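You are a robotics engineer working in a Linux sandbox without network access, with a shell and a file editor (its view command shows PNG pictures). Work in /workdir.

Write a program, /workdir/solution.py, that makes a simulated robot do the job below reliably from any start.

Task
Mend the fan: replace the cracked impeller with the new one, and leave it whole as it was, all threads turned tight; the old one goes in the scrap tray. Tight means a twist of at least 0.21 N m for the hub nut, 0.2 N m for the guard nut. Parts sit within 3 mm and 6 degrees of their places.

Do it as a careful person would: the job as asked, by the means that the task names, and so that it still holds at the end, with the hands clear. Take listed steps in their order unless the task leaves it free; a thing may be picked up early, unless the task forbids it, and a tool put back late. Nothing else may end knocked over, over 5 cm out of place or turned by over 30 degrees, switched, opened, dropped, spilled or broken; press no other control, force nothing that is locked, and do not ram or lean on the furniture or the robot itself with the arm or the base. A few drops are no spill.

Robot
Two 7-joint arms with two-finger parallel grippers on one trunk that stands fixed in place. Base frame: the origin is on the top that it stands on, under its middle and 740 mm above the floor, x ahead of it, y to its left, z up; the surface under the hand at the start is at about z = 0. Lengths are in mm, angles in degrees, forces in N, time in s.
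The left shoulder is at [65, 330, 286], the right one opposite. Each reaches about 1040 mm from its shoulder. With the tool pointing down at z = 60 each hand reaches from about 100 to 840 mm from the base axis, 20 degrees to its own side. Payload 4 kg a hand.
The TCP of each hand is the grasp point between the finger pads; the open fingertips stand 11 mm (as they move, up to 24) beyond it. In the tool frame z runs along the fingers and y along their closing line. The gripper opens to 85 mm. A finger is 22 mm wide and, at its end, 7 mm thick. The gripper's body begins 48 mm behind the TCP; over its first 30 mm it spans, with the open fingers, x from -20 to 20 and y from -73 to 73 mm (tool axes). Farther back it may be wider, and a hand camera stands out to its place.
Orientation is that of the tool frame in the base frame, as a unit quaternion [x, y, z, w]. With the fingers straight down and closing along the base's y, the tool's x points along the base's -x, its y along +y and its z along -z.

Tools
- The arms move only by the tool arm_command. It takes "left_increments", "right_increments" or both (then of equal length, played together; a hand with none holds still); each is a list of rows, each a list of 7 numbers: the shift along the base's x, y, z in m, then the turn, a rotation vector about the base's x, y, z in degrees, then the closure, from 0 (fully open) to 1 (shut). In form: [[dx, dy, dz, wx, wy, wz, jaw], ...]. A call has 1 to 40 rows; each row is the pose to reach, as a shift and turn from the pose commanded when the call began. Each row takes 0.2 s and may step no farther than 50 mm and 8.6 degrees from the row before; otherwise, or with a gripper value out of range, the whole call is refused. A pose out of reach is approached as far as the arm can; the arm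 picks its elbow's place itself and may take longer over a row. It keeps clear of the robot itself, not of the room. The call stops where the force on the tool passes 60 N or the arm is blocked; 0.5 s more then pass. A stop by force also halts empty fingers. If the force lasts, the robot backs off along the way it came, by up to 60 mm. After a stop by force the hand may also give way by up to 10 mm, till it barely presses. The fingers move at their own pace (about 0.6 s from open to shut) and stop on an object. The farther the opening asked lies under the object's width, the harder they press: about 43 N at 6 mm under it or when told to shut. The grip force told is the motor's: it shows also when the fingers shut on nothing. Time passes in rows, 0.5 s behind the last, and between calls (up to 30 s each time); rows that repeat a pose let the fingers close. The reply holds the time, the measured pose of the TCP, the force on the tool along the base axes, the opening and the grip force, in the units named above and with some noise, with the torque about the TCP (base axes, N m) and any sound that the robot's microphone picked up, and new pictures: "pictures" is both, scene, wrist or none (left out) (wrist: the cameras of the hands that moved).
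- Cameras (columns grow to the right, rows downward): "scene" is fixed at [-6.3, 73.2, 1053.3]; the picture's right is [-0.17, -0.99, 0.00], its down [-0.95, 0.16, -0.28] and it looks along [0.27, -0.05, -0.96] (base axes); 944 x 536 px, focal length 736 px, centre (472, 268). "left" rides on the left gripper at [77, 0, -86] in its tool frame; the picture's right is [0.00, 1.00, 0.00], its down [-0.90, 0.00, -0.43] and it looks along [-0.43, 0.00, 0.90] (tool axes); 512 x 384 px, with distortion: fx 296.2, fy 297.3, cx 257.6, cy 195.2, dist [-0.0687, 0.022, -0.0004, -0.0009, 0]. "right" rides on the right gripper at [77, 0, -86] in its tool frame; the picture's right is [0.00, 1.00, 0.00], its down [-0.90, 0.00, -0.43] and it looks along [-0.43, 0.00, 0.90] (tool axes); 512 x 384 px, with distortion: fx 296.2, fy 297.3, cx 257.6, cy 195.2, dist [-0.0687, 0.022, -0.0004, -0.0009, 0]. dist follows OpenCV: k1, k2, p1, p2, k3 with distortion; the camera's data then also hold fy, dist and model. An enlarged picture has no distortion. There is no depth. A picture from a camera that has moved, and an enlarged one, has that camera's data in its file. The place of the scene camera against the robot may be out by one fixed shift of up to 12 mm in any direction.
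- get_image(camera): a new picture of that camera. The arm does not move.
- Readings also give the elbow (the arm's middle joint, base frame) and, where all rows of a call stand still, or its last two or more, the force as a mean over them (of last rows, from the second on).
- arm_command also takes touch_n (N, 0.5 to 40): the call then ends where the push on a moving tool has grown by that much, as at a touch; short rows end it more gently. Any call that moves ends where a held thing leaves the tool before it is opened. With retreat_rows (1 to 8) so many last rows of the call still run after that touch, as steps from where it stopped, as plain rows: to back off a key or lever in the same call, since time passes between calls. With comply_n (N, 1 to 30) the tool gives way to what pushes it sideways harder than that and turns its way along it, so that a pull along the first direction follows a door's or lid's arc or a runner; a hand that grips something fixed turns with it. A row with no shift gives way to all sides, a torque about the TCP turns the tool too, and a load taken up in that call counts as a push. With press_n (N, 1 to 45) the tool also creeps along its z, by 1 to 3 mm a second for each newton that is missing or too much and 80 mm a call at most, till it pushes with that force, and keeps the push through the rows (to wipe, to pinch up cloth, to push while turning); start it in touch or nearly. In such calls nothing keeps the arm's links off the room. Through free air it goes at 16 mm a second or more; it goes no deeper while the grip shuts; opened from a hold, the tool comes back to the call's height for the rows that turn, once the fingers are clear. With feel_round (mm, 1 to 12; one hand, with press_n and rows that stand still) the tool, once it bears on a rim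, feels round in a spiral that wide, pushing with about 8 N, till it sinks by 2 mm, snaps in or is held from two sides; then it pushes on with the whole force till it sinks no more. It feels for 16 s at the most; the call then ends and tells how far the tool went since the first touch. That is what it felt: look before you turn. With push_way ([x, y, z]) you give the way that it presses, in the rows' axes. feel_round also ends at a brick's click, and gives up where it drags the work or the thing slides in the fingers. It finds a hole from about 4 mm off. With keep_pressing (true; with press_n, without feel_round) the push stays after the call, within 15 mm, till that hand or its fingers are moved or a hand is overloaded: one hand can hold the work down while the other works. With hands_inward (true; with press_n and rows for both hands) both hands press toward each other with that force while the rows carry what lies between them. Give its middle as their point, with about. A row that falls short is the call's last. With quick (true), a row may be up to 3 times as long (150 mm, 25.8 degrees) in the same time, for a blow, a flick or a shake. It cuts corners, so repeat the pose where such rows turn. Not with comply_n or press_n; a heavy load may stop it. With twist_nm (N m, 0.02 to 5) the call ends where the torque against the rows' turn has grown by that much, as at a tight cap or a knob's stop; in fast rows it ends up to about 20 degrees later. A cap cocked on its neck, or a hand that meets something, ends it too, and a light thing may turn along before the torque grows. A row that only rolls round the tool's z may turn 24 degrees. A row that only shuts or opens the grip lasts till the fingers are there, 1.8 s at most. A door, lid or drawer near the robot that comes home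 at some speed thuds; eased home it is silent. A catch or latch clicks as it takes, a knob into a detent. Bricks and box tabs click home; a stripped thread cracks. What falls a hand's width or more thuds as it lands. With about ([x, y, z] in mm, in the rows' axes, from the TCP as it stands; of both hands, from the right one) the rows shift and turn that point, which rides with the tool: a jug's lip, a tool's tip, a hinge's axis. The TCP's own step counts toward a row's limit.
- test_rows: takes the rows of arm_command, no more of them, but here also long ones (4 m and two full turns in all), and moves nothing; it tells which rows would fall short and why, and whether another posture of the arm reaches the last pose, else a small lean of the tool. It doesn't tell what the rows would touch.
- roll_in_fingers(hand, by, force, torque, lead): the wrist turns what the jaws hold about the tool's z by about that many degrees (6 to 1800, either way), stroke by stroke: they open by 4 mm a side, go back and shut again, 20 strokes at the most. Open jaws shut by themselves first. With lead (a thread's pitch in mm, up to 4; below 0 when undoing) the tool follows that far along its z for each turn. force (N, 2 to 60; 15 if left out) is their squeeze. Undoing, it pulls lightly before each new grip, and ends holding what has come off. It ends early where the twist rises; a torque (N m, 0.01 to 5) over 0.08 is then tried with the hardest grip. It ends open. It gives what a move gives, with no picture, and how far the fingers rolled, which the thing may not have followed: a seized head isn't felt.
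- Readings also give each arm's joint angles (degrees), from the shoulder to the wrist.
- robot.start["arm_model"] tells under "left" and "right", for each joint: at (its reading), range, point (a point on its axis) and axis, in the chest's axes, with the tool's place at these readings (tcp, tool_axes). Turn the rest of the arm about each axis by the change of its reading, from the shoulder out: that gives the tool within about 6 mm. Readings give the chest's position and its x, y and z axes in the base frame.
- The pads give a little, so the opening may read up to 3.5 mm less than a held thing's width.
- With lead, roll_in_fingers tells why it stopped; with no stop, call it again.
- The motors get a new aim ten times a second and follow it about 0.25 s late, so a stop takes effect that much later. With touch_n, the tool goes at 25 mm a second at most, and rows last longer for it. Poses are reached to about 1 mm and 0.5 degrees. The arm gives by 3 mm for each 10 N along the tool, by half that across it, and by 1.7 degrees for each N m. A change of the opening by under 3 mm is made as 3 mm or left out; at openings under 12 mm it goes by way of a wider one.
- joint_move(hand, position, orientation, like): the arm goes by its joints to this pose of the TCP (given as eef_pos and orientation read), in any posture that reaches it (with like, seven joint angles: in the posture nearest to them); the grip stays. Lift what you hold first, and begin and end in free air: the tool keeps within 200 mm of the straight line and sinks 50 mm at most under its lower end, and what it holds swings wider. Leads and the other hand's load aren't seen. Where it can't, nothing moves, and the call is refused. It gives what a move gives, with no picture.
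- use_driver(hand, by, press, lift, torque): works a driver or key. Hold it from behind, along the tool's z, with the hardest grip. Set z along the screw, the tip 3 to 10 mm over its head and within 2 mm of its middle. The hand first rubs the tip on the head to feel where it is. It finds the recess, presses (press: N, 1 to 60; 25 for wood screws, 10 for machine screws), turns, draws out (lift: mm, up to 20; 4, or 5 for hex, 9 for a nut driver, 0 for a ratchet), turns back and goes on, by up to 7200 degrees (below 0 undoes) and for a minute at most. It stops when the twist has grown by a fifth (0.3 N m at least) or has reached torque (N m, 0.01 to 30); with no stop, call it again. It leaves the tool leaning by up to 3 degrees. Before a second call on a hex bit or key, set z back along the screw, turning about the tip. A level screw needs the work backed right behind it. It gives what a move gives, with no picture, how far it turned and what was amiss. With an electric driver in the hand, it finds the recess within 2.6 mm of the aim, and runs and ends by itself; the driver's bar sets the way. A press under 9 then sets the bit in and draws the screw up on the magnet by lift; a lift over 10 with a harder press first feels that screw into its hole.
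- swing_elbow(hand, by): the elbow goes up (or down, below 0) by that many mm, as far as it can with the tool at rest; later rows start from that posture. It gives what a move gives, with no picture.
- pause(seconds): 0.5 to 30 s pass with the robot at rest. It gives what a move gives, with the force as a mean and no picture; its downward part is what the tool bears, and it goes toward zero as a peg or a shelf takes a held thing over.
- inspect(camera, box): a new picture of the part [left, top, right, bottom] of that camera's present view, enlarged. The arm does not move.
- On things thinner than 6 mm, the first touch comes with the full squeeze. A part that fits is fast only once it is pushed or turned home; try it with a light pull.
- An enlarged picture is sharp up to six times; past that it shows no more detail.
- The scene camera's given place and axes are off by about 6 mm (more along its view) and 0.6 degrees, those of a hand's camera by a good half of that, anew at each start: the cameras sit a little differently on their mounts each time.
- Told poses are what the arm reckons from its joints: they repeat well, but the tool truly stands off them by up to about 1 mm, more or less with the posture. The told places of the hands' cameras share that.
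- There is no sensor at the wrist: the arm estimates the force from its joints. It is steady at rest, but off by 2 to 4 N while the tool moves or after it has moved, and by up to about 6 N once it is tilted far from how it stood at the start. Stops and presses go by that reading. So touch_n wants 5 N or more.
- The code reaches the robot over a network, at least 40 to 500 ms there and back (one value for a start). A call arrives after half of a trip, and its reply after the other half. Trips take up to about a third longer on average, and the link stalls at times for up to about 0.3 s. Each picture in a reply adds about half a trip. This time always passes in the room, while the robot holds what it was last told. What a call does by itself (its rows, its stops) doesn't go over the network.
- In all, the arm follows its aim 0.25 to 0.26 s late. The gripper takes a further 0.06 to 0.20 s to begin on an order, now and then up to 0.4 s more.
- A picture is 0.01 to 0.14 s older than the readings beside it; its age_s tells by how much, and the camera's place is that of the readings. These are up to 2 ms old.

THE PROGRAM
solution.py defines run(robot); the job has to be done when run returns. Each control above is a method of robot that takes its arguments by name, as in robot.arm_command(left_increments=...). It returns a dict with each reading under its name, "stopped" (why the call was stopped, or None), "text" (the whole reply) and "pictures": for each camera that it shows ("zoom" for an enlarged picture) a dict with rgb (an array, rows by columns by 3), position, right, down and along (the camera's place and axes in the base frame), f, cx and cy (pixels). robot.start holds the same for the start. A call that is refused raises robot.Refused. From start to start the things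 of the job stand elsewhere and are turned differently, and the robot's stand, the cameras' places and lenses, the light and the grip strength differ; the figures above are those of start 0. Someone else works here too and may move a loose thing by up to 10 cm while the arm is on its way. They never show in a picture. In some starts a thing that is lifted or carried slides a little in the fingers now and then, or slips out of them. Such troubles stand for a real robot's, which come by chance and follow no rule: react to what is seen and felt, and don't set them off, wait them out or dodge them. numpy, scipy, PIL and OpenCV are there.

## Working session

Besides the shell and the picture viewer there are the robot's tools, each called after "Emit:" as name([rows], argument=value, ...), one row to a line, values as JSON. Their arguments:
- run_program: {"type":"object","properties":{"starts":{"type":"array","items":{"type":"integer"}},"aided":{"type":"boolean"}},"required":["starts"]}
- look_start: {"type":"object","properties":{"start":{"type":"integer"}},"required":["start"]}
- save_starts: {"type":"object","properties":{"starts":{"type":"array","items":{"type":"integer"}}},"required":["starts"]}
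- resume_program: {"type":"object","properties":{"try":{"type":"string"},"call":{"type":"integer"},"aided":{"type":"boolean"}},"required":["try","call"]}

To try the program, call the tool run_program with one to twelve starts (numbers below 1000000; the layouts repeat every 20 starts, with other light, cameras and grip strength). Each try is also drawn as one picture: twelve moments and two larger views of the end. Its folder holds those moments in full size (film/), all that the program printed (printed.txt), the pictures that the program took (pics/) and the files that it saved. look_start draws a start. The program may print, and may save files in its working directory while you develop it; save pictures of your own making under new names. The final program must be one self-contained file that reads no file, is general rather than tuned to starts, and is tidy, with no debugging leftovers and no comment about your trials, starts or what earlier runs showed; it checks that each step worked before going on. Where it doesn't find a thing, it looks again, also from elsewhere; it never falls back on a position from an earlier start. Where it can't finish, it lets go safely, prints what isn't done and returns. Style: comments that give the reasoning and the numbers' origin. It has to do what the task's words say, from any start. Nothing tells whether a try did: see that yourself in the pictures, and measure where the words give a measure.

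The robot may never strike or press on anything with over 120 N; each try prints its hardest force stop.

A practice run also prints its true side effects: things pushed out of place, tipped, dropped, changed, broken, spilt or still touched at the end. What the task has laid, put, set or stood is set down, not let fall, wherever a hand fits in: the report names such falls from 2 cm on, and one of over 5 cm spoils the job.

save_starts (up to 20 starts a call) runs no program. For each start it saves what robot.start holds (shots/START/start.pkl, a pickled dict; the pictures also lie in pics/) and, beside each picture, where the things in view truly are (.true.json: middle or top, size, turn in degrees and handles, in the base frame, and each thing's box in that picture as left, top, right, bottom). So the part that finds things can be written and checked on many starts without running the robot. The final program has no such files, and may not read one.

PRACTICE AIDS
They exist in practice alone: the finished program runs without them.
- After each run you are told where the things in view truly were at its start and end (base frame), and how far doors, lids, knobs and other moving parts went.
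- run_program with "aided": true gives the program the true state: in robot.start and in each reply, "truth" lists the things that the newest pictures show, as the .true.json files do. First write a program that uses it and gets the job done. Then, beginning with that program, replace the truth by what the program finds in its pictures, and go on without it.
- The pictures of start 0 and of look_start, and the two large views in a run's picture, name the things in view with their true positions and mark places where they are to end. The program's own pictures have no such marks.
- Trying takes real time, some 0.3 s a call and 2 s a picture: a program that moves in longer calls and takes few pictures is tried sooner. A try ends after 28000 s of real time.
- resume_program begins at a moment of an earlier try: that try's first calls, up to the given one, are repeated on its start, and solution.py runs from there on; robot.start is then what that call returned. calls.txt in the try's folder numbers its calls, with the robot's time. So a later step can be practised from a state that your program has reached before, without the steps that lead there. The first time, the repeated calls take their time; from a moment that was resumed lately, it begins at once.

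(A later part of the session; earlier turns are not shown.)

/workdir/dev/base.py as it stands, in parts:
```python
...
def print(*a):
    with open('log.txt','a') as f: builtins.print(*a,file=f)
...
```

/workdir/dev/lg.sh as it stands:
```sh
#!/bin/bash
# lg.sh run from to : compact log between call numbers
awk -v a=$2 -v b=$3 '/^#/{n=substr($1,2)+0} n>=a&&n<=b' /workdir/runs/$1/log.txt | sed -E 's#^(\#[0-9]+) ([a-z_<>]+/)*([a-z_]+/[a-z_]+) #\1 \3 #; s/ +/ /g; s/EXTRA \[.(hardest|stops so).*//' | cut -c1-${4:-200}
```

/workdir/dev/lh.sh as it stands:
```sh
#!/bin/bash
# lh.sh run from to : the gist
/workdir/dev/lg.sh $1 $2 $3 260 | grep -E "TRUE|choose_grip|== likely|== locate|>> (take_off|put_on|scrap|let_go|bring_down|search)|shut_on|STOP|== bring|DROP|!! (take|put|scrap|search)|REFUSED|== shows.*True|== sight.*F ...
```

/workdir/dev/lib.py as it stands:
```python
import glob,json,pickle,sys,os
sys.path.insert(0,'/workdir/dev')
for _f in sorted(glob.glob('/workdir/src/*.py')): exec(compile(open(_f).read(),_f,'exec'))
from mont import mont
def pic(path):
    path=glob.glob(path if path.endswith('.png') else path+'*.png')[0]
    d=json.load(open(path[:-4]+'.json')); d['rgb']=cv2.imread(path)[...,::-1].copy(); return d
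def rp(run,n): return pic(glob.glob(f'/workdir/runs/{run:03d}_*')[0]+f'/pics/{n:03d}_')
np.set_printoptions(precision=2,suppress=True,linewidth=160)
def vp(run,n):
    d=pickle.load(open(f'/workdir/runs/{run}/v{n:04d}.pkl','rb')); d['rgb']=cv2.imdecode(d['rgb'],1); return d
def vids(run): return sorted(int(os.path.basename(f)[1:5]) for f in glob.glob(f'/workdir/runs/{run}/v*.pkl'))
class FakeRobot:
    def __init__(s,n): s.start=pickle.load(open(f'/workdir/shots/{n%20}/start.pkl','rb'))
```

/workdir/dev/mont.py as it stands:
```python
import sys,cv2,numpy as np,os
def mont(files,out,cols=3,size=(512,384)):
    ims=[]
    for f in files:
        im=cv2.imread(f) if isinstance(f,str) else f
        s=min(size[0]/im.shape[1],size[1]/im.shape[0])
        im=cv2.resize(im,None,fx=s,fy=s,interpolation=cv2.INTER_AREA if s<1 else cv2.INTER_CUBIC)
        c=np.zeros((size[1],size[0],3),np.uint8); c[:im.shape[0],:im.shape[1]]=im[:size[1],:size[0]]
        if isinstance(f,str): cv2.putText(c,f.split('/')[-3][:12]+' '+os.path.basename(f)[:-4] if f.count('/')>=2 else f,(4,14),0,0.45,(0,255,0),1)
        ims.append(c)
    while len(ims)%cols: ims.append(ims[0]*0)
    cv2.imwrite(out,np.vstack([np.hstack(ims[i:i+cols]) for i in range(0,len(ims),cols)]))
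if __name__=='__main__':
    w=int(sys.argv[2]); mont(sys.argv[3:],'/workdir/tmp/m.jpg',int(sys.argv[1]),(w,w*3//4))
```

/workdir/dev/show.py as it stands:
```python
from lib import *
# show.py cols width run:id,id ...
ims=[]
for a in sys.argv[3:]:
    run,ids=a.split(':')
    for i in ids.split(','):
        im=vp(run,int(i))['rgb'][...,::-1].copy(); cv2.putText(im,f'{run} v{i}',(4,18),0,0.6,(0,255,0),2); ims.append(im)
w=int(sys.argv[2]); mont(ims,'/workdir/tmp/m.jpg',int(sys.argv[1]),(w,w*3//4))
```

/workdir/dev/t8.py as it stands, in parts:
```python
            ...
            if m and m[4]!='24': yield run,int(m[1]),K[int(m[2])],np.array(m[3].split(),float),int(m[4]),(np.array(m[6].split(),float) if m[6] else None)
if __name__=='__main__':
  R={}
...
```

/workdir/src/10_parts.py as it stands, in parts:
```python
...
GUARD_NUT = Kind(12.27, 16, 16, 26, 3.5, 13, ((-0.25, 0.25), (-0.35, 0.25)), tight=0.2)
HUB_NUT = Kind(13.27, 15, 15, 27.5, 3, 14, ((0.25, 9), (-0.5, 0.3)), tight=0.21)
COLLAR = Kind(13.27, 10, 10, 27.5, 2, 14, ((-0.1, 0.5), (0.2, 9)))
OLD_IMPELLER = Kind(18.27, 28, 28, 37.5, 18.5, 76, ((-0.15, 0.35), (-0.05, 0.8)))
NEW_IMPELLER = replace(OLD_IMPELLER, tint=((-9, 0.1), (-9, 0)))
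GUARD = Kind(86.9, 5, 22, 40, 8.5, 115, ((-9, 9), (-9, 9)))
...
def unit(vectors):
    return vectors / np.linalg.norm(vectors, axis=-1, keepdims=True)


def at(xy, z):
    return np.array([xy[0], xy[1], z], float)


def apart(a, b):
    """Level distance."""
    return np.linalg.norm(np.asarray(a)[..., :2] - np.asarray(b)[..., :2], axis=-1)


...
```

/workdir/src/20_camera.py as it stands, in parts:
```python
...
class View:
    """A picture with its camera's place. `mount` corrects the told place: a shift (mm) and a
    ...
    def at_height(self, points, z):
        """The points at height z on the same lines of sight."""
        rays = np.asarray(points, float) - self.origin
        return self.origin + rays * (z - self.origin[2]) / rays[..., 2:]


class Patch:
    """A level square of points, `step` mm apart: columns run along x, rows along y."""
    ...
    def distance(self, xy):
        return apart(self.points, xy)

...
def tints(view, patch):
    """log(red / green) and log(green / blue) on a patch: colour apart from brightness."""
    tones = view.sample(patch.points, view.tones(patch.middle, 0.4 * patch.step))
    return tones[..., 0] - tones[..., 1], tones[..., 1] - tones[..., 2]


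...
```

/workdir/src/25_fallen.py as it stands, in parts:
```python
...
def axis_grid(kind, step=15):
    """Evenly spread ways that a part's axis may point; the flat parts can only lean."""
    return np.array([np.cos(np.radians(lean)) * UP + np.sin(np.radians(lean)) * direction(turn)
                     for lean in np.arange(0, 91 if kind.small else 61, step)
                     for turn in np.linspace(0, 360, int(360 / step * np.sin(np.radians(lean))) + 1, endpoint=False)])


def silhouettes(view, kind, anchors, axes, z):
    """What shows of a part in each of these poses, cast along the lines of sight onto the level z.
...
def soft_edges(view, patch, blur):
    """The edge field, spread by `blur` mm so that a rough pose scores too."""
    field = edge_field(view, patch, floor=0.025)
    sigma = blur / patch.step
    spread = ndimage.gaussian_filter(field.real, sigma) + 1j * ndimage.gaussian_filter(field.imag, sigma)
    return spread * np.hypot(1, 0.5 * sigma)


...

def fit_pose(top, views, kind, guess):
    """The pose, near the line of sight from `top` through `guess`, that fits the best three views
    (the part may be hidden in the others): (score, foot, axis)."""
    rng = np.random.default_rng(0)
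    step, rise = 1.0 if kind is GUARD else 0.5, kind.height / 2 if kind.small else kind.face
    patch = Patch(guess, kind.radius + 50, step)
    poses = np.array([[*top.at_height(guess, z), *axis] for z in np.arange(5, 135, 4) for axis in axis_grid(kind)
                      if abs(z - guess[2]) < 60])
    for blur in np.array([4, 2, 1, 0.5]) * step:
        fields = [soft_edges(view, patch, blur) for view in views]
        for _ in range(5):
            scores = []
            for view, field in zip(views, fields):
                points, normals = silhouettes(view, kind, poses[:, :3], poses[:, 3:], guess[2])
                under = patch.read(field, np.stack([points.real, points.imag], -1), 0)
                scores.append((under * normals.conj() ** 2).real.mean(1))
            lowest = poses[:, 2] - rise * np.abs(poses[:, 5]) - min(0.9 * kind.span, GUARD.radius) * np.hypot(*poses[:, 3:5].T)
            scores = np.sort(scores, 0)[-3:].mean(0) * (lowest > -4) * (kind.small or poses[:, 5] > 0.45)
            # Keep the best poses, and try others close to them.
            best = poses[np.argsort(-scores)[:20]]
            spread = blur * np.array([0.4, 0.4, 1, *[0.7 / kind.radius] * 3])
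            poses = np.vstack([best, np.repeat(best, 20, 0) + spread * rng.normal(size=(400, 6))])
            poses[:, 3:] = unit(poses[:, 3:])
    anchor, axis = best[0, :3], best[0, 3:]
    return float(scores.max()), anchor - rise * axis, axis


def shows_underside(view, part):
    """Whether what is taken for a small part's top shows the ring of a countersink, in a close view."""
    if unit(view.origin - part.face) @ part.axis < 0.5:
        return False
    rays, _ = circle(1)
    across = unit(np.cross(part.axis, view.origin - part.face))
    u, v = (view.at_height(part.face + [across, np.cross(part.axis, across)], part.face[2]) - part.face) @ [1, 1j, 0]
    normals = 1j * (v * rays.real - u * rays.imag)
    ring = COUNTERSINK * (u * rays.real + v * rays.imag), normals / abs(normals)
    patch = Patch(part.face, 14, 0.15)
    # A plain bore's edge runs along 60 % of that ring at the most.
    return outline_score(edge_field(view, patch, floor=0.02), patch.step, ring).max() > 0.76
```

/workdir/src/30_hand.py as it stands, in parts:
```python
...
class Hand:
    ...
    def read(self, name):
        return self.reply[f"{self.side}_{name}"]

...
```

View /workdir/tmp/m.jpg

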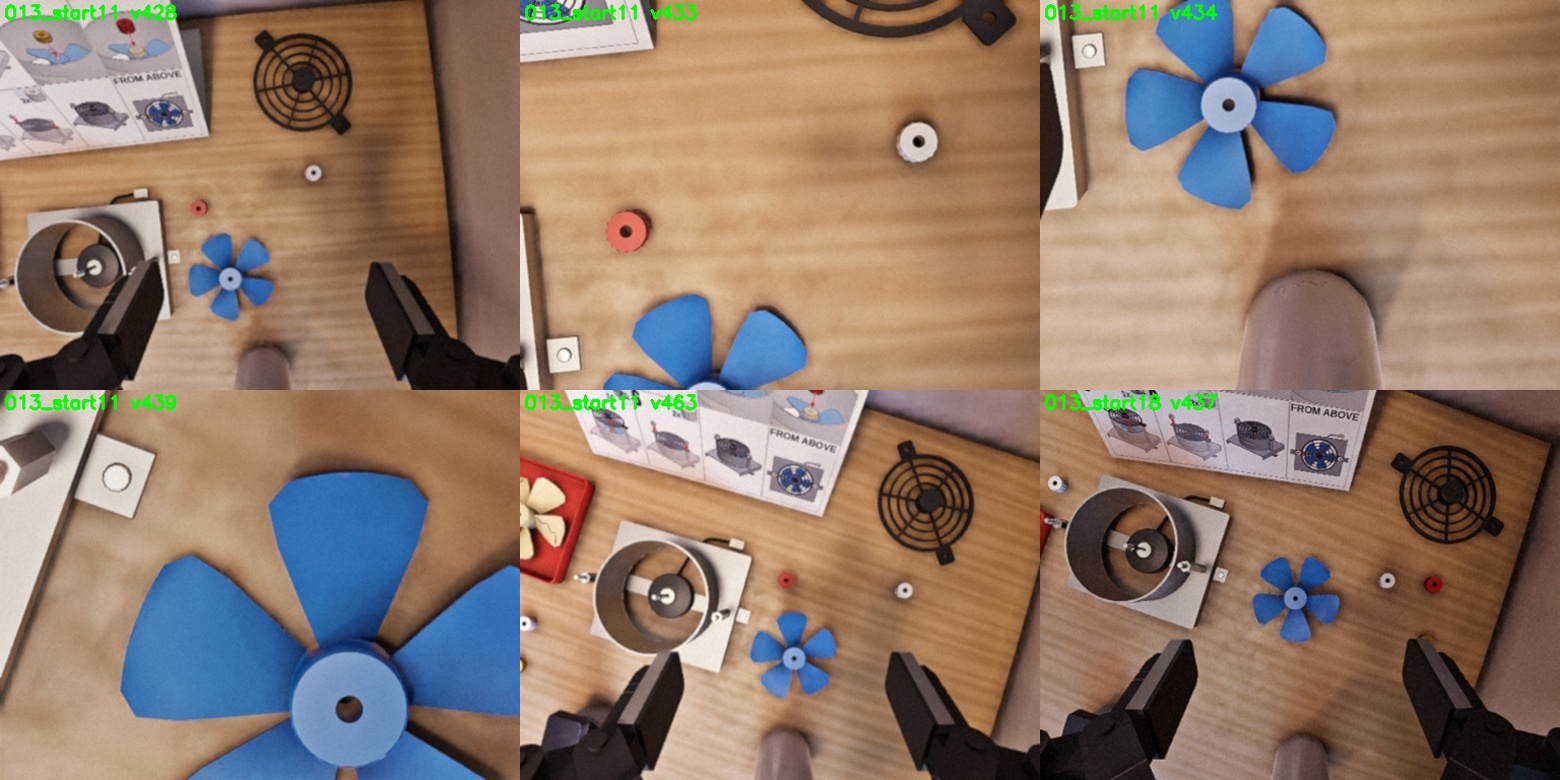

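```bash
cd /workdir/dev; python3 show.py 4 380 016_start10:619,627 016_start12:612,620 016_start1:473,481 016_start12:408,1148
```

```text
(no output)
```

View /workdir/tmp/m.jpg

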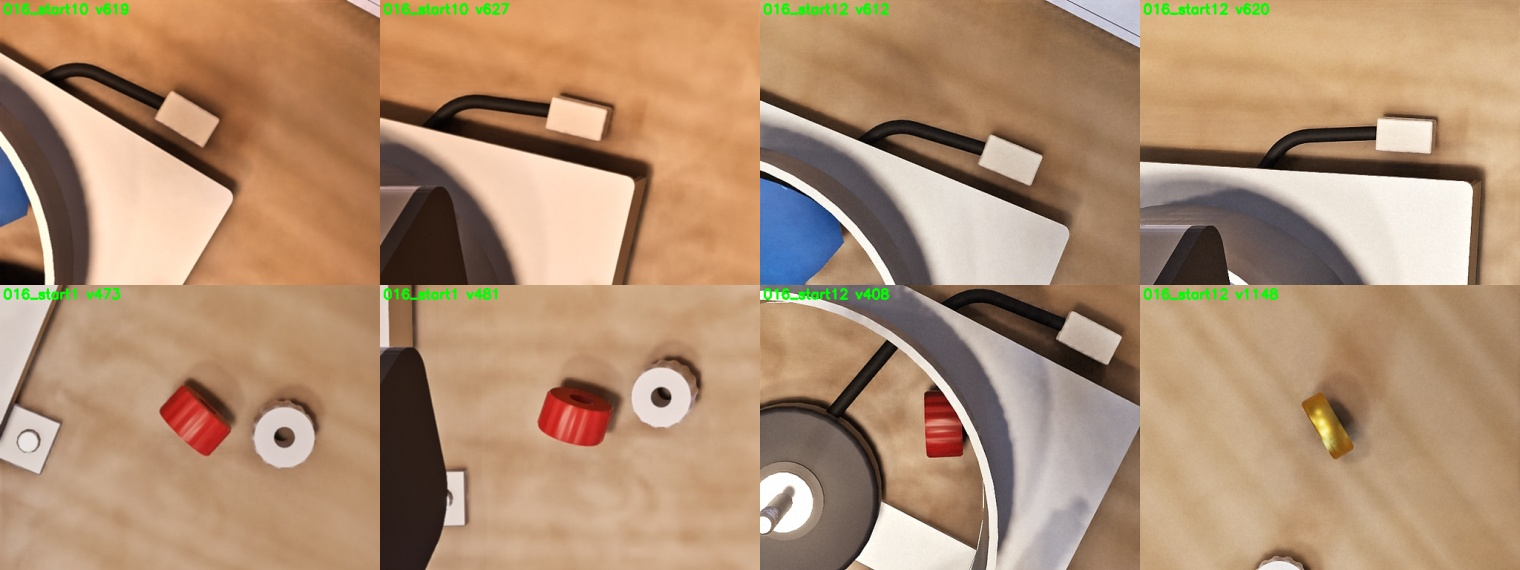

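```bash
cd /workdir/dev; cat lib.py; cat mounts.py; nproc
```

```text
import glob,json,pickle,sys,os
sys.path.insert(0,'/workdir/dev')
for _f in sorted(glob.glob('/workdir/src/*.py')): exec(compile(open(_f).read(),_f,'exec'))
from mont import mont
def pic(path):
    path=glob.glob(path if path.endswith('.png') else path+'*.png')[0]
    d=json.load(open(path[:-4]+'.json')); d['rgb']=cv2.imread(path)[...,::-1].copy(); return d
def rp(run,n): return pic(glob.glob(f'/workdir/runs/{run:03d}_*')[0]+f'/pics/{n:03d}_')
np.set_printoptions(precision=2,suppress=True,linewidth=160)
def vp(run,n):
    d=pickle.load(open(f'/workdir/runs/{run}/v{n:04d}.pkl','rb')); d['rgb']=cv2.imdecode(d['rgb'],1); return d
def vids(run): return sorted(int(os.path.basename(f)[1:5]) for f in glob.glob(f'/workdir/runs/{run}/v*.pkl'))
class FakeRobot:
    def __init__(s,n): s.start=pickle.load(open(f'/workdir/shots/{n%20}/start.pkl','rb'))
from lib import *
import re
M={}
for f in sorted(glob.glob('/workdir/runs/01[1-3]_start*/log.txt')):
    run=f.split('/')[-2]; L=open(f).read().split('\n')
    ids=iter([int(x.split()[0][1:]) for x in L if re.match(r'#\d+ inspect',x)])
    l=[x for x in L if x.startswith('>> measure_studs')][0]
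    m=re.search(r'Fit\(\[(.*?)\] t(\S+)',l); g=Fit(np.array(m[1].split(),float),float(m[2]),1,1)
    class H:
        twist=0
        def look_closely(s,*a): return View(vp(run,next(ids)))
        def __getattr__(s,n): return lambda *a,**k:0
    j=Job.__new__(Job); j.hand=H(); s=j.measure_studs(g); M[run]=j.hand.mount; print(run,j.hand.mount,s)
pickle.dump(M,open('/workdir/tmp/mounts.pkl','wb'))
2
```

```bash
cd /workdir/dev; sed -i "s#runs/01\[1-3\]_start\*#runs/0[1-9][0-9]_start*#; s#^M={}#M=pickle.load(open('/workdir/tmp/mounts.pkl','rb'))#; s#^    ids=iter#    if run in M or run<'013' or run.startswith('015'): continue\n    ids=iter#; s#; print(run,j.hand.mount,s)##" mounts.py; python3 mounts.py
cat > cases.py <<'E'
from lib import *
import re
M=pickle.load(open('/workdir/tmp/mounts.pkl','rb'))
KINDS={'collar':COLLAR,'guard':GUARD,'hub nut':HUB_NUT,'guard nut':GUARD_NUT,'new impeller':NEW_IMPELLER,'cracked impeller':OLD_IMPELLER}
def cases(pat):
    out=[]
    for f in sorted(glob.glob(f'/workdir/runs/{pat}*/log.txt')):
        run=f.split('/')[-2]; true={}; seen=[]
        for l in open(f):
            m=re.match(r'\s+TRUE (.*?) \((.*?)\) (\S+) (\S+)',l)
            if m: true.setdefault(m[1],[]).append((np.array(eval(m[2])),float(m[4])))
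            m=re.match(r'  == fit_pose \[v(\d+), \[(.*?)\], K\S+ \[(.*?)\]\]',l)
            if m: top,views,guess=int(m[1]),[int(v) for v in re.findall(r'\d+',m[2])],np.array(m[3].split(),float)
            m=re.match(r'  == locate \[, (.*?)<.*-> \[(\S+), \[(.*?)\], \[(.*?)\]\]',l)
            if m:
                kind=KINDS[m[1]]; k={'collar':'clamp collar','guard':'fan guard'}.get(m[1],m[1])
                tv=View(vp(run,top),M[run]); c=true.get(k,[])[-(3 if k=='guard nut' else 1):][::-1]
                t=[t for t in c if apart(tv.at_height(guess,t[0][2]),t[0])<14]
                key=tv.at_height(guess,12)
                if sum(n==m[1] and apart(key,p)<12 for n,p in seen)>=(2 if t else 1): continue
                seen.append((m[1],key))
                out.append(dict(run=run,name=m[1],kind=kind,top=top,views=views,guess=guess,old=float(m[2]),true=t[0] if t else None))
    return out
def load(c): return View(vp(c['run'],c['top']),M[c['run']]),[View(vp(c['run'],v),M[c['run']]) for v in c['views']]
E
cat > /tmp/e.py <<'E'
import sys; sys.path.insert(0,'/workdir/dev'); from sub import sub
s=open('/workdir/src/25_fallen.py').read()
a=s.index('def fit_pose'); b=s.index('def shows_underside')
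s=s[:a]+'''def fit_pose(top, views, kind, guess):
    """The pose, near the line of sight from `top` through `guess`, that fits the best three views
    (the part may be hidden in the others): (score, foot, axis)."""
    rng = np.random.default_rng(0)
    step, rise = 1.0 if kind is GUARD else 0.5, kind.height / 2 if kind.small else kind.face
    patch = Patch(guess, kind.radius + 50, step)

    def score(poses, fields):
        scores = []
        for view, field in zip(views, fields):
            points, normals = silhouettes(view, kind, poses[:, :3], poses[:, 3:], guess[2])
            under = patch.read(field, np.stack([points.real, points.imag], -1), 0)
            scores.append((under * normals.conj() ** 2).real.mean(1))
        lowest = poses[:, 2] - rise * np.abs(poses[:, 5]) - min(0.9 * kind.span, GUARD.radius) * np.hypot(*poses[:, 3:5].T)
        return np.sort(scores, 0)[-3:].mean(0) * (lowest > -4) * (kind.small or poses[:, 5] > 0.45)

    # One family of poses for each axis. The best of each is kept and varied; weak families drop out.
    families = np.array([[[*top.at_height(guess, z), *axis] for z in np.arange(5, 135, 4) if abs(z - guess[2]) < 60]
                         for axis in axis_grid(kind)])
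    for blur, count in zip(np.array([4, 2, 1, 0.5]) * step, (60, 40, 20, 8)):
        fields = [soft_edges(view, patch, blur) for view in views]
        for _ in range(6):
            scores = score(families.reshape(-1, 6), fields).reshape(families.shape[:2])
            best = families[np.arange(len(scores)), scores.argmax(1)][np.argsort(-scores.max(1))[:count]]
            spread = blur * np.array([0.6, 0.6, 1.2, *[0.9 / kind.radius] * 3]) * np.linspace(0, 1, 20)[:, None]
            families = best[:, None] + spread * rng.normal(size=(len(best), *spread.shape))
            families[..., 3:] = unit(families[..., 3:])
    anchor, axis = best[0, :3], best[0, 3:]
    return float(scores.max()), anchor - rise * axis, axis


'''+s[b:]
open('/workdir/src/25_fallen.py','w').write(s)
E
python3 /tmp/e.py
cat > t11.py <<'E'
from cases import *
import time, multiprocessing as mp
cv2.setNumThreads(1)
def one(c):
    c['kind']=kind=KINDS[c['name']]; top,views=load(c); t=time.process_time(); s,foot,ax=fit_pose(top,views,kind,c['guess']); t=time.process_time()-t
    mid=foot+kind.height/2*ax; p=Patch(mid,45,0.5); ins=[];outs=[]
    for v in views:
        r,y=tints(v,p); d=p.distance(mid); ins.append([np.median(r[d<8]),np.median(y[d<8])])
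    r,y=tints(top,Patch(at(top.origin,0),250,5.)); k=y>0.1
    return c['run'],c['views'][-1],c['name'],c['old'],s,mid,ax,c['true'],np.median(ins,0),np.array([np.median(r[k]),np.median(y[k])]),t
if __name__=='__main__':
    C=cases(sys.argv[1]); print(len(C))
    with mp.Pool(2) as p: R=p.map(one,C)
    pickle.dump(R,open('/workdir/tmp/t11.pkl','wb'))
    for name in KINDS:
        print(name)
        for tr in (1,0):
            print('  ','TRUE' if tr else 'false',' | '.join(f"{r[0][9:]}:{r[1]} {r[3]:.2f}>{r[4]:.2f}"+(f" d{np.linalg.norm(r[5]-r[7][0]):.0f} t{np.degrees(np.arccos(abs(r[6][2]))):.0f}/{r[7][1]:.0f}" if tr else '')+(f" c{r[8][0]-r[9][0]:.2f},{r[8][1]-r[9][1]:.2f}" if KINDS[name].small else '') for r in R if r[2]==name and (r[7] is not None)==tr and (tr or r[4]>0.6)).replace('0.','.'))
    print(np.mean([r[-1] for r in R]))
E
OMP_NUM_THREADS=1 python3 t11.py 016
```

```text
131
collar
   TRUE 1:1011 1.00>1.01 d4 t1/0 c-.08,.57 | 12:366 1.00>1.00 d2 t4/0 c.01,.63 | 12:1058 1.00>.99 d2 t5/180 c-.07,.50 | 12:1156 .70>.84 d1 t90/90 c.06,.44 | 12:1197 .86>.86 d2 t90/90 c.06,.46 | 16:393 1.00>1.00 d1 t3/180 c-.01,.60 | 16:439 .99>.99 d1 t3/0 c-.19,.22
   false 12:620 .78>.78 c.04,-.00 | 12:630 .65>.73 c.03,-.02 | 12:673 .68>.68 c-.08,-.28 | 12:972 .66>.64 c.05,.04 | 12:1146 .60>.61 c-.03,.40
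guard
   TRUE 14:250 .84>.84 d3 t45/45 | 16:187 .87>.86 d2 t9/7
   false 5:414 .88>.83
hub nut
   TRUE 1:481 .60>.86 d1 t89/90 c.69,-.13 | 1:524 .88>.87 d1 t89/90 c.76,-.05 | 1:722 .62>.88 d1 t89/90 c.74,-.15 | 1:852 .61>.89 d1 t89/90 c.74,-.15 | 10:1582 .88>.88 d2 t11/10 c.41,-.12 | 12:416 .78>.78 d2 t89/90 c.65,-.10 | 12:473 .80>.79 d2 t89/90 c.67,-.10 | 12:534 .90>.91 d2 t88/90 c.81,-.13 | 20:333 .71>.67 d30 t89/90 c.10,.05 | 20:422 .88>.88 d2 t89/90 c.70,-.07 | 20:460 .89>.89 d2 t88/90 c.75,-.14 | 20:499 .88>.89 d3 t89/90 c.76,-.14 | 20:812 .59>.86 d2 t89/90 c.93,-.13 | 20:895 .62>.87 d1 t89/90 c.92,-.15 | 4:263 .88>.89 d2 t12/0 c.43,-.11
   false 1:732 .64>.64 c.02,.04 | 1:763 .69>.69 c.06,.12 | 1:773 .62>.64 c.08,.13 | 1:783 .56>.62 c.08,.12 | 1:862 .71>.70 c.03,.05 | 1:872 .69>.69 c.02,.03 | 10:627 .77>.77 c-.11,-.10 | 10:692 .66>.66 c.02,-.03 | 10:752 .62>.61 c.02,-.04 | 10:962 .63>.62 c-.00,-.07 | 12:278 .64>.64 c-.09,-.28 | 12:319 .59>.60 c.05,-.01 | 20:302 .71>.71 c.09,.12 | 20:312 .69>.68 c.10,.05
guard nut
   TRUE 1:186 .91>.91 d1 t2/0 c-.15,-.16 | 13:568 .96>.96 d4 t4/180 c-.18,-.25 | 13:612 .93>.93 d4 t90/90 c-.17,-.24 | 13:648 .94>.93 d3 t4/180 c-.17,-.24 | 13:692 .92>.92 d2 t89/90 c-.17,-.24 | 14:113 .95>.95 d2 t87/90 c-.18,-.23 | 14:151 .93>.93 d2 t7/0 c-.19,-.26 | 16:718 .94>.95 d2 t7/0 c-.17,-.23 | 19:187 .95>.95 d2 t89/90 c-.16,-.22 | 19:224 .96>.96 d2 t89/90 c-.17,-.23 | 19:255 .96>.96 d2 t90/90 c-.17,-.23 | 19:297 .93>.93 d2 t2/180 c-.17,-.23 | 19:656 .93>.94 d6 t86/90 c-.18,-.23 | 19:697 .97>.97 d3 t88/90 c-.18,-.24 | 19:737 .89>.89 d3 t89/90 c-.18,-.23 | 19:944 .95>.95 d4 t89/90 c-.19,-.24 | 19:977 .96>.95 d9 t87/90 c-.18,-.23 | 19:1044 .90>.94 d3 t87/90 c-.17,-.22 | 19:1076 .93>.93 d3 t89/90 c-.18,-.22 | 20:186 .95>.94 d3 t8/0 c-.23,-.25 | 5:113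 .96>.96 d5 t11/169 c-.16,-.24 | 5:146 .95>.94 d2 t12/180 c-.16,-.25 | 5:273 .91>.92 d4 t11/0 c-.19,-.26 | 6:119 .95>.95 d1 t11/0 c-.19,-.25 | 6:206 .88>.88 d0 t1/0 c-.19,-.24 | 6:244 .87>.87 d9 t83/90 c-.18,-.24 | 6:289 .87>.87 d2 t83/90 c-.18,-.24 | 6:333 .93>.95 d1 t17/180 c-.18,-.26 | 6:378 .93>.93 d4 t85/90 c-.19,-.26 | 6:417 .92>.92 d1 t85/90 c-.19,-.26 | 7:184 .95>.95 d5 t13/0 c-.18,-.27
   false 5:383 .92>.92 c-.13,-.20
new impeller
   TRUE 1:381 1.00>1.01 d3 t2/0 | 10:523 1.01>1.01 d11 t3/0 | 13:332 1.01>1.01 d1 t14/15 | 14:418 1.02>1.01 d3 t3/0 | 4:352 .98>.98 d2 t5/7 | 4:408 .99>.98 d7 t3/180 | 5:580 1.01>1.00 d5 t4/0
   false 
cracked impeller
   TRUE 10:314 .95>.95 d4 t3/0 | 10:352 .98>.98 d13 t6/12 | 10:384 .99>.98 d7 t11/12 | 10:416 1.00>.99 d8 t13/7 | 10:449 1.01>1.00 d8 t10/5 | 7:330 .97>.96 d3 t16/161 | 7:363 .97>.97 d2 t9/161 | 7:402 1.00>.99 d5 t2/177 | 7:437 1.00>1.00 d4 t1/179
   false 
1.3243445599236636
```

```bash
cd /workdir; dev/lh.sh 016_start10 290 470 | grep -vE "likely|search|take_off" | cut -c1-100; echo; dev/lh.sh 016_start20 420 800 | grep -vE "likely|search|take_off|blocked|TRUE (guard|new|fan|scrap|clamp|crack)" | cut -c1-100 | head -50
```

```text
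 == locate v295, [325 -18 62 ]] -> [0.95, [325 -20 32], [-0 0 1 ]]
 == grip [[325 -19 73 ], -130.56, 0.00, 37.50, 0]
#324 shut_on/set_opening t673 p[324 -20 74] e[-0 -0 -130] w37 g39 
>> bring_down [, [ 265 -539 0 ], -205]
DROP 12 16
>> let_go [, State.ASTRAY]
 TRUE new impeller (291.0, -334.0, 14.0) 121 0
 TRUE guard nut (406.0, -359.0, 8.0) 141 0
 TRUE cracked impeller (340.0, -401.0, 28.0) -149 12
 == locate v333, [ 339 -399 12 ]] -> [0.98, [ 343 -400 26], [ 0 -0 0]]
 == grip [[ 347 -402 68], -213.87, 0.00, 37.50, 12]
#360 shut_on/set_opening t742 p[347 -402 69] e[-0 -0 146] w0 g28 
 == locate v365, [ 350 -403 62 ]] -> [0.99, [ 341 -398 20], [ 0 -0 0]]
 == grip [[ 346 -401 62], -193.72, 0.00, 37.50, 13]
#392 shut_on/set_opening t799 p[345 -401 61] e[0 0 166] w0 g29 STOP the held thing left the tool; th
 TRUE new impeller (288.0, -332.0, 14.0) 123 0
 TRUE clamp collar (344.0, -448.0, 5.0) -163 0
 TRUE guard nut (408.0, -361.0, 8.0) 149 0
 TRUE cracked impeller (334.0, -417.0, 21.0) -164 7
 == locate v397, [ 334 -417 12 ]] -> [1.00, [ 337 -416 14], [ 0 -0 0]]
 == grip [[ 340 -418 56], -237.35, 0.00, 37.50, 6]
#425 shut_on/set_opening t858 p[340 -417 57] e[-0 -0 122] w0 g32 
 TRUE new impeller (283.0, -306.0, 14.0) 137 0
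 TRUE clamp collar (345.0, -448.0, 5.0) -166 0
 TRUE guard nut (418.0, -358.0, 8.0) 162 0
 TRUE cracked impeller (349.0, -414.0, 18.0) 172 5
 == locate v430, [ 349 -413 12 ]] -> [1.01, [ 350 -412 8], [ 0 -0 0]]
 == grip [[ 353 -414 49], -175.83, 0.00, 37.50, 6]
#459 shut_on/set_opening t924 p[353 -414 50] e[-0 0 -175] w37 g40 
>> bring_down [, [ 385 -539 0 ], -212]
#463 lower/move t931 p[382 -538 46] e[-0 6 147] w36 g39 STOP the force on the tool changed by as muc
 == bring_down [, [ 385 -539 0 ], -212] -> 4.36
>> let_go [, State.LAID, [ 385 -539 0 ]]
>> scrap []

 == locate v403, [267 80 12 ]] -> [0.88, [267 70 14], [ 0 1 -0]]
 == grip [[273 78 30], 3.39, 20.00, 15, 0]
#432 shut_on/set_opening t865 p[273 78 30] e[0 20 3] w15 g46 
>> bring_down [, [ 604 -379 0 ], -205]
DROP 14 20
>> let_go [, State.ASTRAY]
 TRUE hub nut (360.0, -143.0, 14.0) 162 90
 == locate v441, [ 365 -144 62 ]] -> [0.89, [ 360 -137 15], [-0 -0 0]]
 == grip [[ 354 -172 27], -97.33, 57.50, 27.50, -31]
 == locate v480, [ 363 -140 62 ]] -> [0.88, [ 355 -151 15], [ 0 0 -0]]
 == grip [[ 362 -139 32], -137.32, 0.00, 27.50, 1]
#509 shut_on/set_opening t1029 p[363 -139 32] e[0 -0 -137] w31 g45 
 TRUE hub nut (358.0, -143.0, 14.0) -18 90
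 == locate v514, [ 363 -141 62 ]] -> [0.89, [ 353 -150 14], [ 0 0 -0]]
 == grip [[ 360 -139 31], -317.08, 0.00, 27.50, -1]
#543 shut_on/set_opening t1111 p[361 -139 32] e[-0 0 42] w31 g45 
 TRUE hub nut (356.0, -142.0, 14.0) -17 90
 == locate v548, [ 360 -140 62 ]] -> [0.88, [ 356 -135 14], [-0 -0 0]]
 == grip [[ 356 -171 25], -86.82, 57.50, 27.50, -31]
 == locate v581, [ 361 -139 62 ]] -> [0.88, [ 352 -150 15], [ 0 0 -0]]
 == grip [[ 358 -138 32], -136.81, 0.00, 27.50, 1]
#610 shut_on/set_opening t1273 p[358 -139 31] e[0 0 -136] w30 g45 
 TRUE hub nut (356.0, -143.0, 14.0) -17 90
 == locate v615, [ 361 -140 62 ]] -> [0.88, [ 352 -150 14], [ 0 0 -0]]
 == grip [[ 359 -139 31], -316.94, 0.00, 27.50, -1]
#643 shut_on/set_opening t1356 p[359 -139 31] e[-0 0 43] w30 g45 
 TRUE hub nut (357.0, -143.0, 14.0) -17 90
 == locate v648, [ 361 -141 62 ]] -> [0.89, [ 357 -136 14], [-0 -0 0]]
 == grip [[ 356 -159 29], -267.02, -30.00, 27.50, 58]
#676 lower/move t1438 p[356 -159 36] e[0 -30 92] w41 g0 STOP the force on the tool changed by as muc
 == locate v682, [ 361 -140 62 ]] -> [0.89, [ 357 -136 14 ], [-0 -0 0]]
 == grip [[ 359 -139 31], -137.03, 0.00, 27.50, 1]
#709 shut_on/set_opening t1515 p[359 -139 32] e[0 0 -136] w30 g45 
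 == locate v714, [ 361 -141 62 ]] -> [0.89, [ 352 -150 15 ], [ 0 0 -0]]
 == grip [[ 356 -172 26], -86.97, 57.50, 27.50, -31]
 == locate v749, [ 361 -141 62 ]] -> [0.88, [ 357 -136 14], [-0 -0 0]]
 == grip [[ 363 -127 29], -297.03, 37.50, 27.50, 36]
REFUSED joint_move it found no way there; nothing moved
#779 shut_on/set_opening t1679 p[364 -126 29] e[-0 37 62] w27 g45 
>> bring_down [, [ 584 -399 0 ], -227]
#785 lower/move t1692 p[571 -385 29] e[-0 35 132] w27 g45 STOP the force on the tool changed by as m
 == bring_down [, [ 584 -399 0 ], -227] -> 0.89
>> let_go [, State.ASTRAY, [ 584 -399 0 ]]
 TRUE hub nut (584.0, -401.0, 14.0) 46 90
```

```bash
cd /workdir/dev; cat > t12.py <<'E'
from cases import *
out=[]
for f in sorted(glob.glob('/workdir/runs/016*/log.txt')):
    run=f.split('/')[-2]; true={}; cur=None
    for l in open(f):
        m=re.match(r'\s+TRUE (.*?) \((.*?)\) (\S+) (\S+)',l)
        if m: true.setdefault(m[1],[]).append((np.array(eval(m[2])),float(m[4])))
        m=re.match(r'>> grip \[, (.*?)<(\w+) \[(.*?)\](\[(.*?)\])?>',l)
        if m: cur=(m[1],np.array(m[3].split(),float),np.array(m[5].split(),float)) if m[2]=='FOUND' and m[5] else None
        if l.startswith('>> search'): cur=None
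        m=re.match(r'#(\d+) (inspect|get_image)',l)
        if m and cur:
            name,foot,ax=cur; cur=None; kind=KINDS[name]; v=View(vp(run,int(m[1])),M[run]); mid=foot+kind.height/2*ax
            s,f2,a2=fit_pose(v,[v],kind,mid if kind.small else foot+kind.face*ax); m2=f2+kind.height/2*a2
            k={'collar':'clamp collar','guard':'fan guard'}.get(name,name)
            t=min(true[k][-(2 if k=='guard nut' else 1):][::-1],key=lambda t:np.linalg.norm(t[0]-mid)>20)
            T=lambda a:f"{np.degrees(np.arccos(min(1,abs(a[2])))):.0f}"
            out.append(f"{run[9:]}:{m[1]} {name[:3]} {s:.2f} d{np.linalg.norm(t[0]-mid):.0f}>{np.linalg.norm(t[0]-m2):.1f} t{T(ax)}>{T(a2)}/{t[1]:.0f}")
print(' | '.join(out))
E
OMP_NUM_THREADS=1 python3 t12.py
```

```text
1:530 hub 0.92 d1>3.8 t88>88/90 | 1:609 hub 0.93 d3>3.5 t88>88/90 | 1:685 hub 0.86 d2>9.4 t88>88/90 | 1:941 hub 0.93 d2>3.7 t88>88/90 | 10:357 cra 0.97 d14>2.3 t11>16/12 | 10:389 cra 0.95 d7>3.6 t14>12/12 | 10:421 cra 0.98 d9>2.5 t8>9/7 | 10:454 cra 0.95 d5>3.6 t8>4/5 | 10:653 hub 0.82 d144>144.4 t87>65/10 | 10:708 hub 0.81 d144>144.6 t89>64/10 | 10:768 hub 0.79 d144>145.8 t87>64/10 | 10:821 hub 0.83 d144>144.2 t88>63/10 | 10:882 hub 0.81 d144>144.7 t87>65/10 | 10:978 hub 0.82 d144>145.0 t87>64/10 | 10:1040 hub 0.78 d144>144.6 t90>63/10 | 10:1095 hub 0.82 d144>145.0 t88>63/10 | 10:1156 hub 0.80 d144>145.0 t89>63/10 | 10:1213 hub 0.87 d142>140.5 t77>70/10 | 10:1309 hub 0.82 d144>145.6 t88>63/10 | 10:1369 hub 0.79 d144>145.1 t87>63/10 | 10:1424 hub 0.82 d144>147.8 t87>62/10 | 12:444 hub 0.87 d3>1.5 t89>86/90 | 12:499 hub 0.95 d2>4.7 t90>89/90 | 12:540 hub 0.87 d2>0.3 t88>89/90 | 12:546 hub 0.94 d2>4.1 t88>88/90 | 12:645 col 0.82 d124>150.3 t85>58/180 | 12:700 col 0.84 d124>141.5 t86>67/180 | 12:757 col 0.72 d124>128.2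 t87>64/180 | 12:814 col 0.78 d123>138.7 t87>61/180 | 12:870 col 0.71 d123>119.5 t87>65/180 | 12:924 col 0.63 d123>123.2 t87>68/180 | 12:1109 col 0.96 d0>4.1 t0>4/180 | 12:1201 col 0.97 d2>3.0 t90>88/90 | 13:337 new 0.98 d1>2.5 t14>15/15 | 13:577 gua 0.96 d2>3.1 t0>1/180 | 13:616 gua 0.89 d4>1.5 t90>88/90 | 13:657 gua 0.92 d2>2.7 t0>4/180 | 13:696 gua 0.88 d3>3.5 t90>88/90 | 14:120 gua 0.92 d2>1.0 t87>90/90 | 14:256 gua 0.72 d2>2.4 t46>45/45 | 16:192 gua 0.75 d3>0.9 t8>5/7 | 16:404 col 0.92 d1>0.5 t0>0/180 | 19:191 gua 0.97 d2>2.6 t89>89/90 | 19:228 gua 0.94 d2>0.5 t89>87/90 | 19:263 gua 0.92 d2>2.1 t89>89/90 | 19:620 gua 0.91 d2>3.2 t0>3/180 | 19:662 gua 0.90 d3>3.8 t86>87/90 | 19:702 gua 0.93 d3>2.0 t88>87/90 | 19:743 gua 0.86 d4>2.4 t82>87/90 | 19:776 gua 0.88 d6>0.9 t81>90/90 | 19:949 gua 0.66 d12>46.0 t89>82/90 | 19:982 gua 0.87 d10>5.9 t87>88/90 | 19:1009 gua 0.83 d7>10.0 t0>6/180 | 19:1049 gua 0.80 d22>6.8 t87>89/90 | 19:1081 gua 0.93 d8>1.4 t87>87/90 | 20:428 hub 0.79 d2>7.7 t89>82/90 | 20:468 hub 0.90 d3>1.8 t89>88/90 | 20:504 hub 0.83 d3>3.8 t89>90/90 | 20:538 hub 0.89 d2>1.9 t88>89/90 | 20:573 hub 0.88 d2>1.2 t89>89/90 | 20:605 hub 0.83 d2>1.8 t89>89/90 | 20:640 hub 0.90 d1>2.7 t88>89/90 | 20:672 hub 0.81 d2>3.3 t89>88/90 | 20:706 hub 0.84 d2>4.6 t89>90/90 | 20:739 hub 0.91 d2>0.9 t89>89/90 | 20:776 hub 0.93 d2>1.4 t88>90/90 | 4:357 new 0.94 d2>7.3 t8>11/7 | 5:159 gua 0.84 d3>2.4 t0>2/180 | 5:234 gua 0.85 d3>4.8 t0>2/180 | 5:419 gua 0.74 d379>381.1 t8>9/0 | 6:252 gua 0.91 d1>1.8 t83>89/90 | 6:294 gua 0.93 d1>4.1 t83>87/90 | 6:343 gua 0.94 d5>4.2 t0>0/180 | 6:383 gua 0.89 d1>0.6 t85>88/90 | 6:424 gua 0.90 d1>1.9 t85>87/90 | 7:334 cra 0.98 d2>4.8 t14>15/161 | 7:367 cra 0.94 d3>4.7 t14>18/161
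```

```bash
cd /workdir; for f in runs/0*/log.txt; do grep -B3 -H "left the tool" $f | grep -E "left the tool" | sed -E 's#runs/##; s#/log.txt:# #; s/ e\[.*STOP/ /; s/\(right.*//; s#([a-z_]+/)*([a-z_]+/[a-z_]+/[a-z_]+)#\2#' | cut -c1-130; done; ls runs | wc -l
```

```text
011_start15 #92 set_down/travel/glide t198.3 p[376.0 -270.7 168.2]  stopped in row 19 
011_start15 #435 slip_on/travel/glide t786.2 p[335.1 -145.4 166.2]  stopped in row 9 
011_start17 #169 set_down/travel/move t338.9 p[189.8 140.2 115.1]  stopped in row 3 
013_start0 #371 bring_down/lower/move t593.8 p[244.9 -99.4 46.3]  stopped in row 6 
013_start2 #460 slip_on/travel/move t769.6 p[464.3 -459.5 119.5]  stopped in row 5 
016_start10 #289 travel/move t611.7 p[325.2 -19.6 179.8]  stopped in row 5 
016_start10 #392 grip/shut_on/set_opening t799.9 p[345.1 -401.9 61.7]  stopped in row 1 
016_start12 #448 travel/move t894.8 p[366.5 -153.7 84.1]  stopped in row 3 
55
```

```bash
cd /workdir; for r in 013_start11 016_start10; do grep -E "TRUE new imp|>> put_on|blade_turn" runs/$r/log.txt | tail -14 | sed -E 's/ +/ /g; s/<.*//; s/\[v[0-9]+, \[.*\]\]//' | tr '\n' '|'; echo; done; grep -h "STOP" runs/01[1-4]*/log.txt | sed -E 's/.*STOP //; s/stopped in row [0-9]+ //; s/;.*//; s/[0-9]+/N/g' | sort | uniq -c;  grep -h "STOP" runs/016*/log.txt | sed -E 's/.*STOP //; s/stopped (in row [0-9]+ )?\(right hand\): //; s/;.*//; s/[0-9]+/N/g' | sort | uniq -c; cat dev/t7.py | head -40
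```

```text
 TRUE new impeller (290.0, -351.0, 14.0) 91.0 0| TRUE new impeller (234.0, -291.0, 14.0) 91.0 0| == blade_turn  -> 50.00|>> put_on [, new impeller| TRUE new impeller (234.0, -296.0, 14.0) 91.0 0|>> put_on [, new impeller| == blade_turn  -> 19.00| TRUE new impeller (274.0, -68.0, 114.0) 122.0 0| TRUE new impeller (274.0, -67.0, 48.0) 121.0 0|>> put_on [, collar|>> put_on [, hub nut|>> put_on [, guard|>> put_on [, guard nut|>> put_on [, guard nut|
>> put_on [, collar|>> put_on [, hub nut| TRUE new impeller (323.0, -20.0, 48.0) -165.0 0| == blade_turn  -> 51.00| TRUE new impeller (324.0, -478.0, 14.0) 116.0 0|>> put_on [, new impeller| == blade_turn  -> 45.00| TRUE new impeller (323.0, -20.0, 113.0) -164.0 0| TRUE new impeller (323.0, -20.0, 48.0) -169.0 0|>> put_on [, collar|>> put_on [, hub nut|>> put_on [, guard|>> put_on [, guard nut|>> put_on [, guard nut|
      5 (right hand): the arm was blocked (hand on something outside)
      1 (right hand): the arm was blocked (upper arm on something outside)
    202 (right hand): the force on the tool changed by as much as was asked
      5 (right hand): the held thing left the tool
     71 (right hand): the torque grew by the amount asked
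      1 stopped (right hand): the arm was blocked (upper arm on something outside)
      8 the arm was blocked
     40 the arm was blocked (hand on something outside)
     43 the arm was blocked (upper arm on something outside)
    211 the force on the tool changed by as much as was asked
      8 the force on the tool passed its limit at N N (the readings are from after the stop)
      3 the held thing left the tool
     84 the torque grew by the amount asked
from lib import *
import time
r=FakeRobot(2); hand=Hand(r,'right'); studs=[np.array([325,-120,105.]),np.array([325,80,105.])]
b=Bench(studs,hand); b.tray=np.array([272,234,4.]); b.bare[:]=(b.patch.points[...,0]<490)&(b.patch.points[...,0]>-80)&(b.patch.distance((0,0))>70)&(b.patch.distance(hand.shoulder)>70)&(b.patch.points[...,1]>-650)
P=b.parts=[*[Part("guard nut", GUARD_NUT, stud, STUD_TIP) for stud in b.studs],Part("guard", GUARD, at(b.fan, GUARD_Z), STUD_TIP, b.fan_turn),Part("hub nut", HUB_NUT, at(b.fan, HUB_NUT_Z), SHAFT_TIP),Part("collar", COLLAR, at(b.fan, COLLAR_Z), SHAFT_TIP),Part("old", OLD_IMPELLER, at(b.fan, IMPELLER_Z), SHAFT_TIP),Part("new", NEW_IMPELLER, at(b.fan, IMPELLER_Z), SHAFT_TIP)]
P[-1].foot=np.array([210,-241,0.]); b.close_survey()
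def show(p,goal=None):
    t=time.time(); g=choose_grip(p,hand,b,goal); R=attitude(g.yaw,g.tilt); c=b.crowding(p,hand_shell(g.width+PLAY),g.place,R)
    pts=g.place+R.apply(hand_shell(g.width+PLAY)); cl=np.min([np.maximum(d,pts[:,2]-top) for d,top in b.solids(pts,p,apart(g.place,b.fan)<80)],0)
    hand.reply=dict(hand.reply,right_eef_pos=g.place,right_orientation=R.as_quat()); hand.take_readings_as_aim(); h=Hold(p,hand,g); t1=time.time()
    spot,yaw=next(((s,y) for s in b.free_spots(p,p.foot) for y in [h.best_yaw(b,s)] if y is not None),(None,None))
    print(p.name,(p.middle-b.fan).round(),p.axis.round(1),'twist %.0f tilt %.0f end %.0f w %.0f crowd %.0f clear %.1f'%(hand.twist_for(g.place,g.yaw),g.tilt,g.end_tilt,g.width,c,cl.min()),hand_shell(g.width+PLAY)[cl.argmin()].round(),'x %.0f'%R.inv().apply(p.middle-g.place)[0],'spot',spot if spot is None else (spot[:2],round(hand.twist_for(spot,yaw))),'t %.1f %.1f'%(t1-t,time.time()-t1)); return spot
for p in P[:5]: p.foot=show(p); p.state=State.LAID
show(P[5],np.array([275,341,49.])); P[5].foot=b.tray; show(P[6])
def put(p,rel,ax): old=p.foot; p.axis=np.array(ax,float); p.foot=b.fan+rel-p.kind.height/2*p.axis; show(p); p.foot=old; p.axis=UP
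for rel,ax in [((-60,-25,7.5),UP),((-41,-46,7.5),-UP),((-44,50,14),direction(-86)),((-60,29,14),direction(-29)),((0,62,27.5),UP),((55,20,7.5),UP),((65,0,7.5),UP),((50,20,14),direction(110))]: put(P[3],rel,ax)
for rel,ax in [((151,-130,13),direction(126)),((-114,112,13),direction(97)),((-15,-146,13),direction(-95)),((-15,-146,13),direction(85)),((-45,-140,8),-UP),((-70,80,28),UP),((60,10,113),-UP)]: put(P[0],rel,ax)
put(P[2],(9,-129,81),0.88*direction(-72)+0.47*UP); put(P[5],(3,26,70),0.777*direction(160)+0.63*UP)
```

```bash
cd /workdir; grep -H "blocked" runs/01[1-4]*/log.txt | sed -E 's#runs/##; s#/log.txt:# #; s/ F\[.*STOP/ /; s/\(right.*//' | cut -c1-150; grep -H "blocked (hand" runs/016*/log.txt | grep -v look_down | sed -E 's#runs/##; s#/log.txt:# #; s/ Tz.*STOP/ /; s/stopped.*//' | cut -c1-170 | head; python3 - <<'E'
import re,glob,numpy as np
E={}
for f in sorted(glob.glob('/workdir/runs/01[1-6]*/log.txt')):
    true={}
    for l in open(f):
        m=re.match(r'\s+TRUE (.*?) \((.*?)\) (\S+) (\S+)',l)
        if m: true[m[1]]=(np.array(eval(m[2])),float(m[3]),float(m[4]))
        m=re.match(r'  == blade_turn \[v(\d+), \[(.*?)\]\] -> (\S+)',l)
        if m:
            p=np.array(m[2].split(),float); k=min([k for k in true if 'impeller' in k],key=lambda k:np.linalg.norm(true[k][0][:2]-p[:2]))
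            if true[k][2]<5: E.setdefault((k,p[2]>20),[]).append(int((float(m[3])-true[k][1]+36)%72-36))
print(E)
E
```

```text
011_start0 #332 set_down/travel/glide t589.8 p[609.7 -396.9 174.6] e[0.13 -19.03 173.0]  stopped in row 13 
011_start0 #333 set_down/travel/move t590.8 p[617.7 -397.5 170.4] e[0.01 -17.51 173.16]  stopped in row 2 
011_start0 #335 set_down/lower/move t591.8 p[615.5 -397.0 170.1] e[-0.07 -17.87 173.05]  stopped in row 2 
011_start0 #336 set_down/lower/move t593.0 p[615.4 -396.8 169.8] e[-0.07 -17.87 173.05]  stopped in row 1 
011_start0 #337 set_down/lower/move t594.8 p[602.7 -395.8 170.2] e[-0.05 -18.1 173.04]  stopped in row 1 
013_start0 #376 search/likely_places/look_down/swing t602.8 p[225.1 -124.0 408.8] e[-0.67 23.17 -131.93]  stopped 
013_start0 #377 likely_places/look_down/glide t603.7 p[226.2 -124.2 405.3] e[-0.1 23.13 -130.92]  stopped in row 1 
{('cracked impeller', np.True_): [0, -1, -1, -1, -1, 0, -3, -1, 0, 0, 0, -1, 0, -1, 0, 0, -1, -1, -1, -1, 0, -1, -1, -1, -1, 0, 0, 0, 0, -1, 0], ('new impeller', np.False_): [-1, 0, 1, 0, 0, 0, 1, 0, 0, 0, 0, 0, 1, 0, 0, 0, -1, 0, -1, -1, 0, -1, 0, 1, 0, 0, 1, 0, 0, 0, 1, 0, 0, 1, -17, 0], ('new impeller', np.True_): [-1, 0, -1], ('cracked impeller', np.False_): [-1]}
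```

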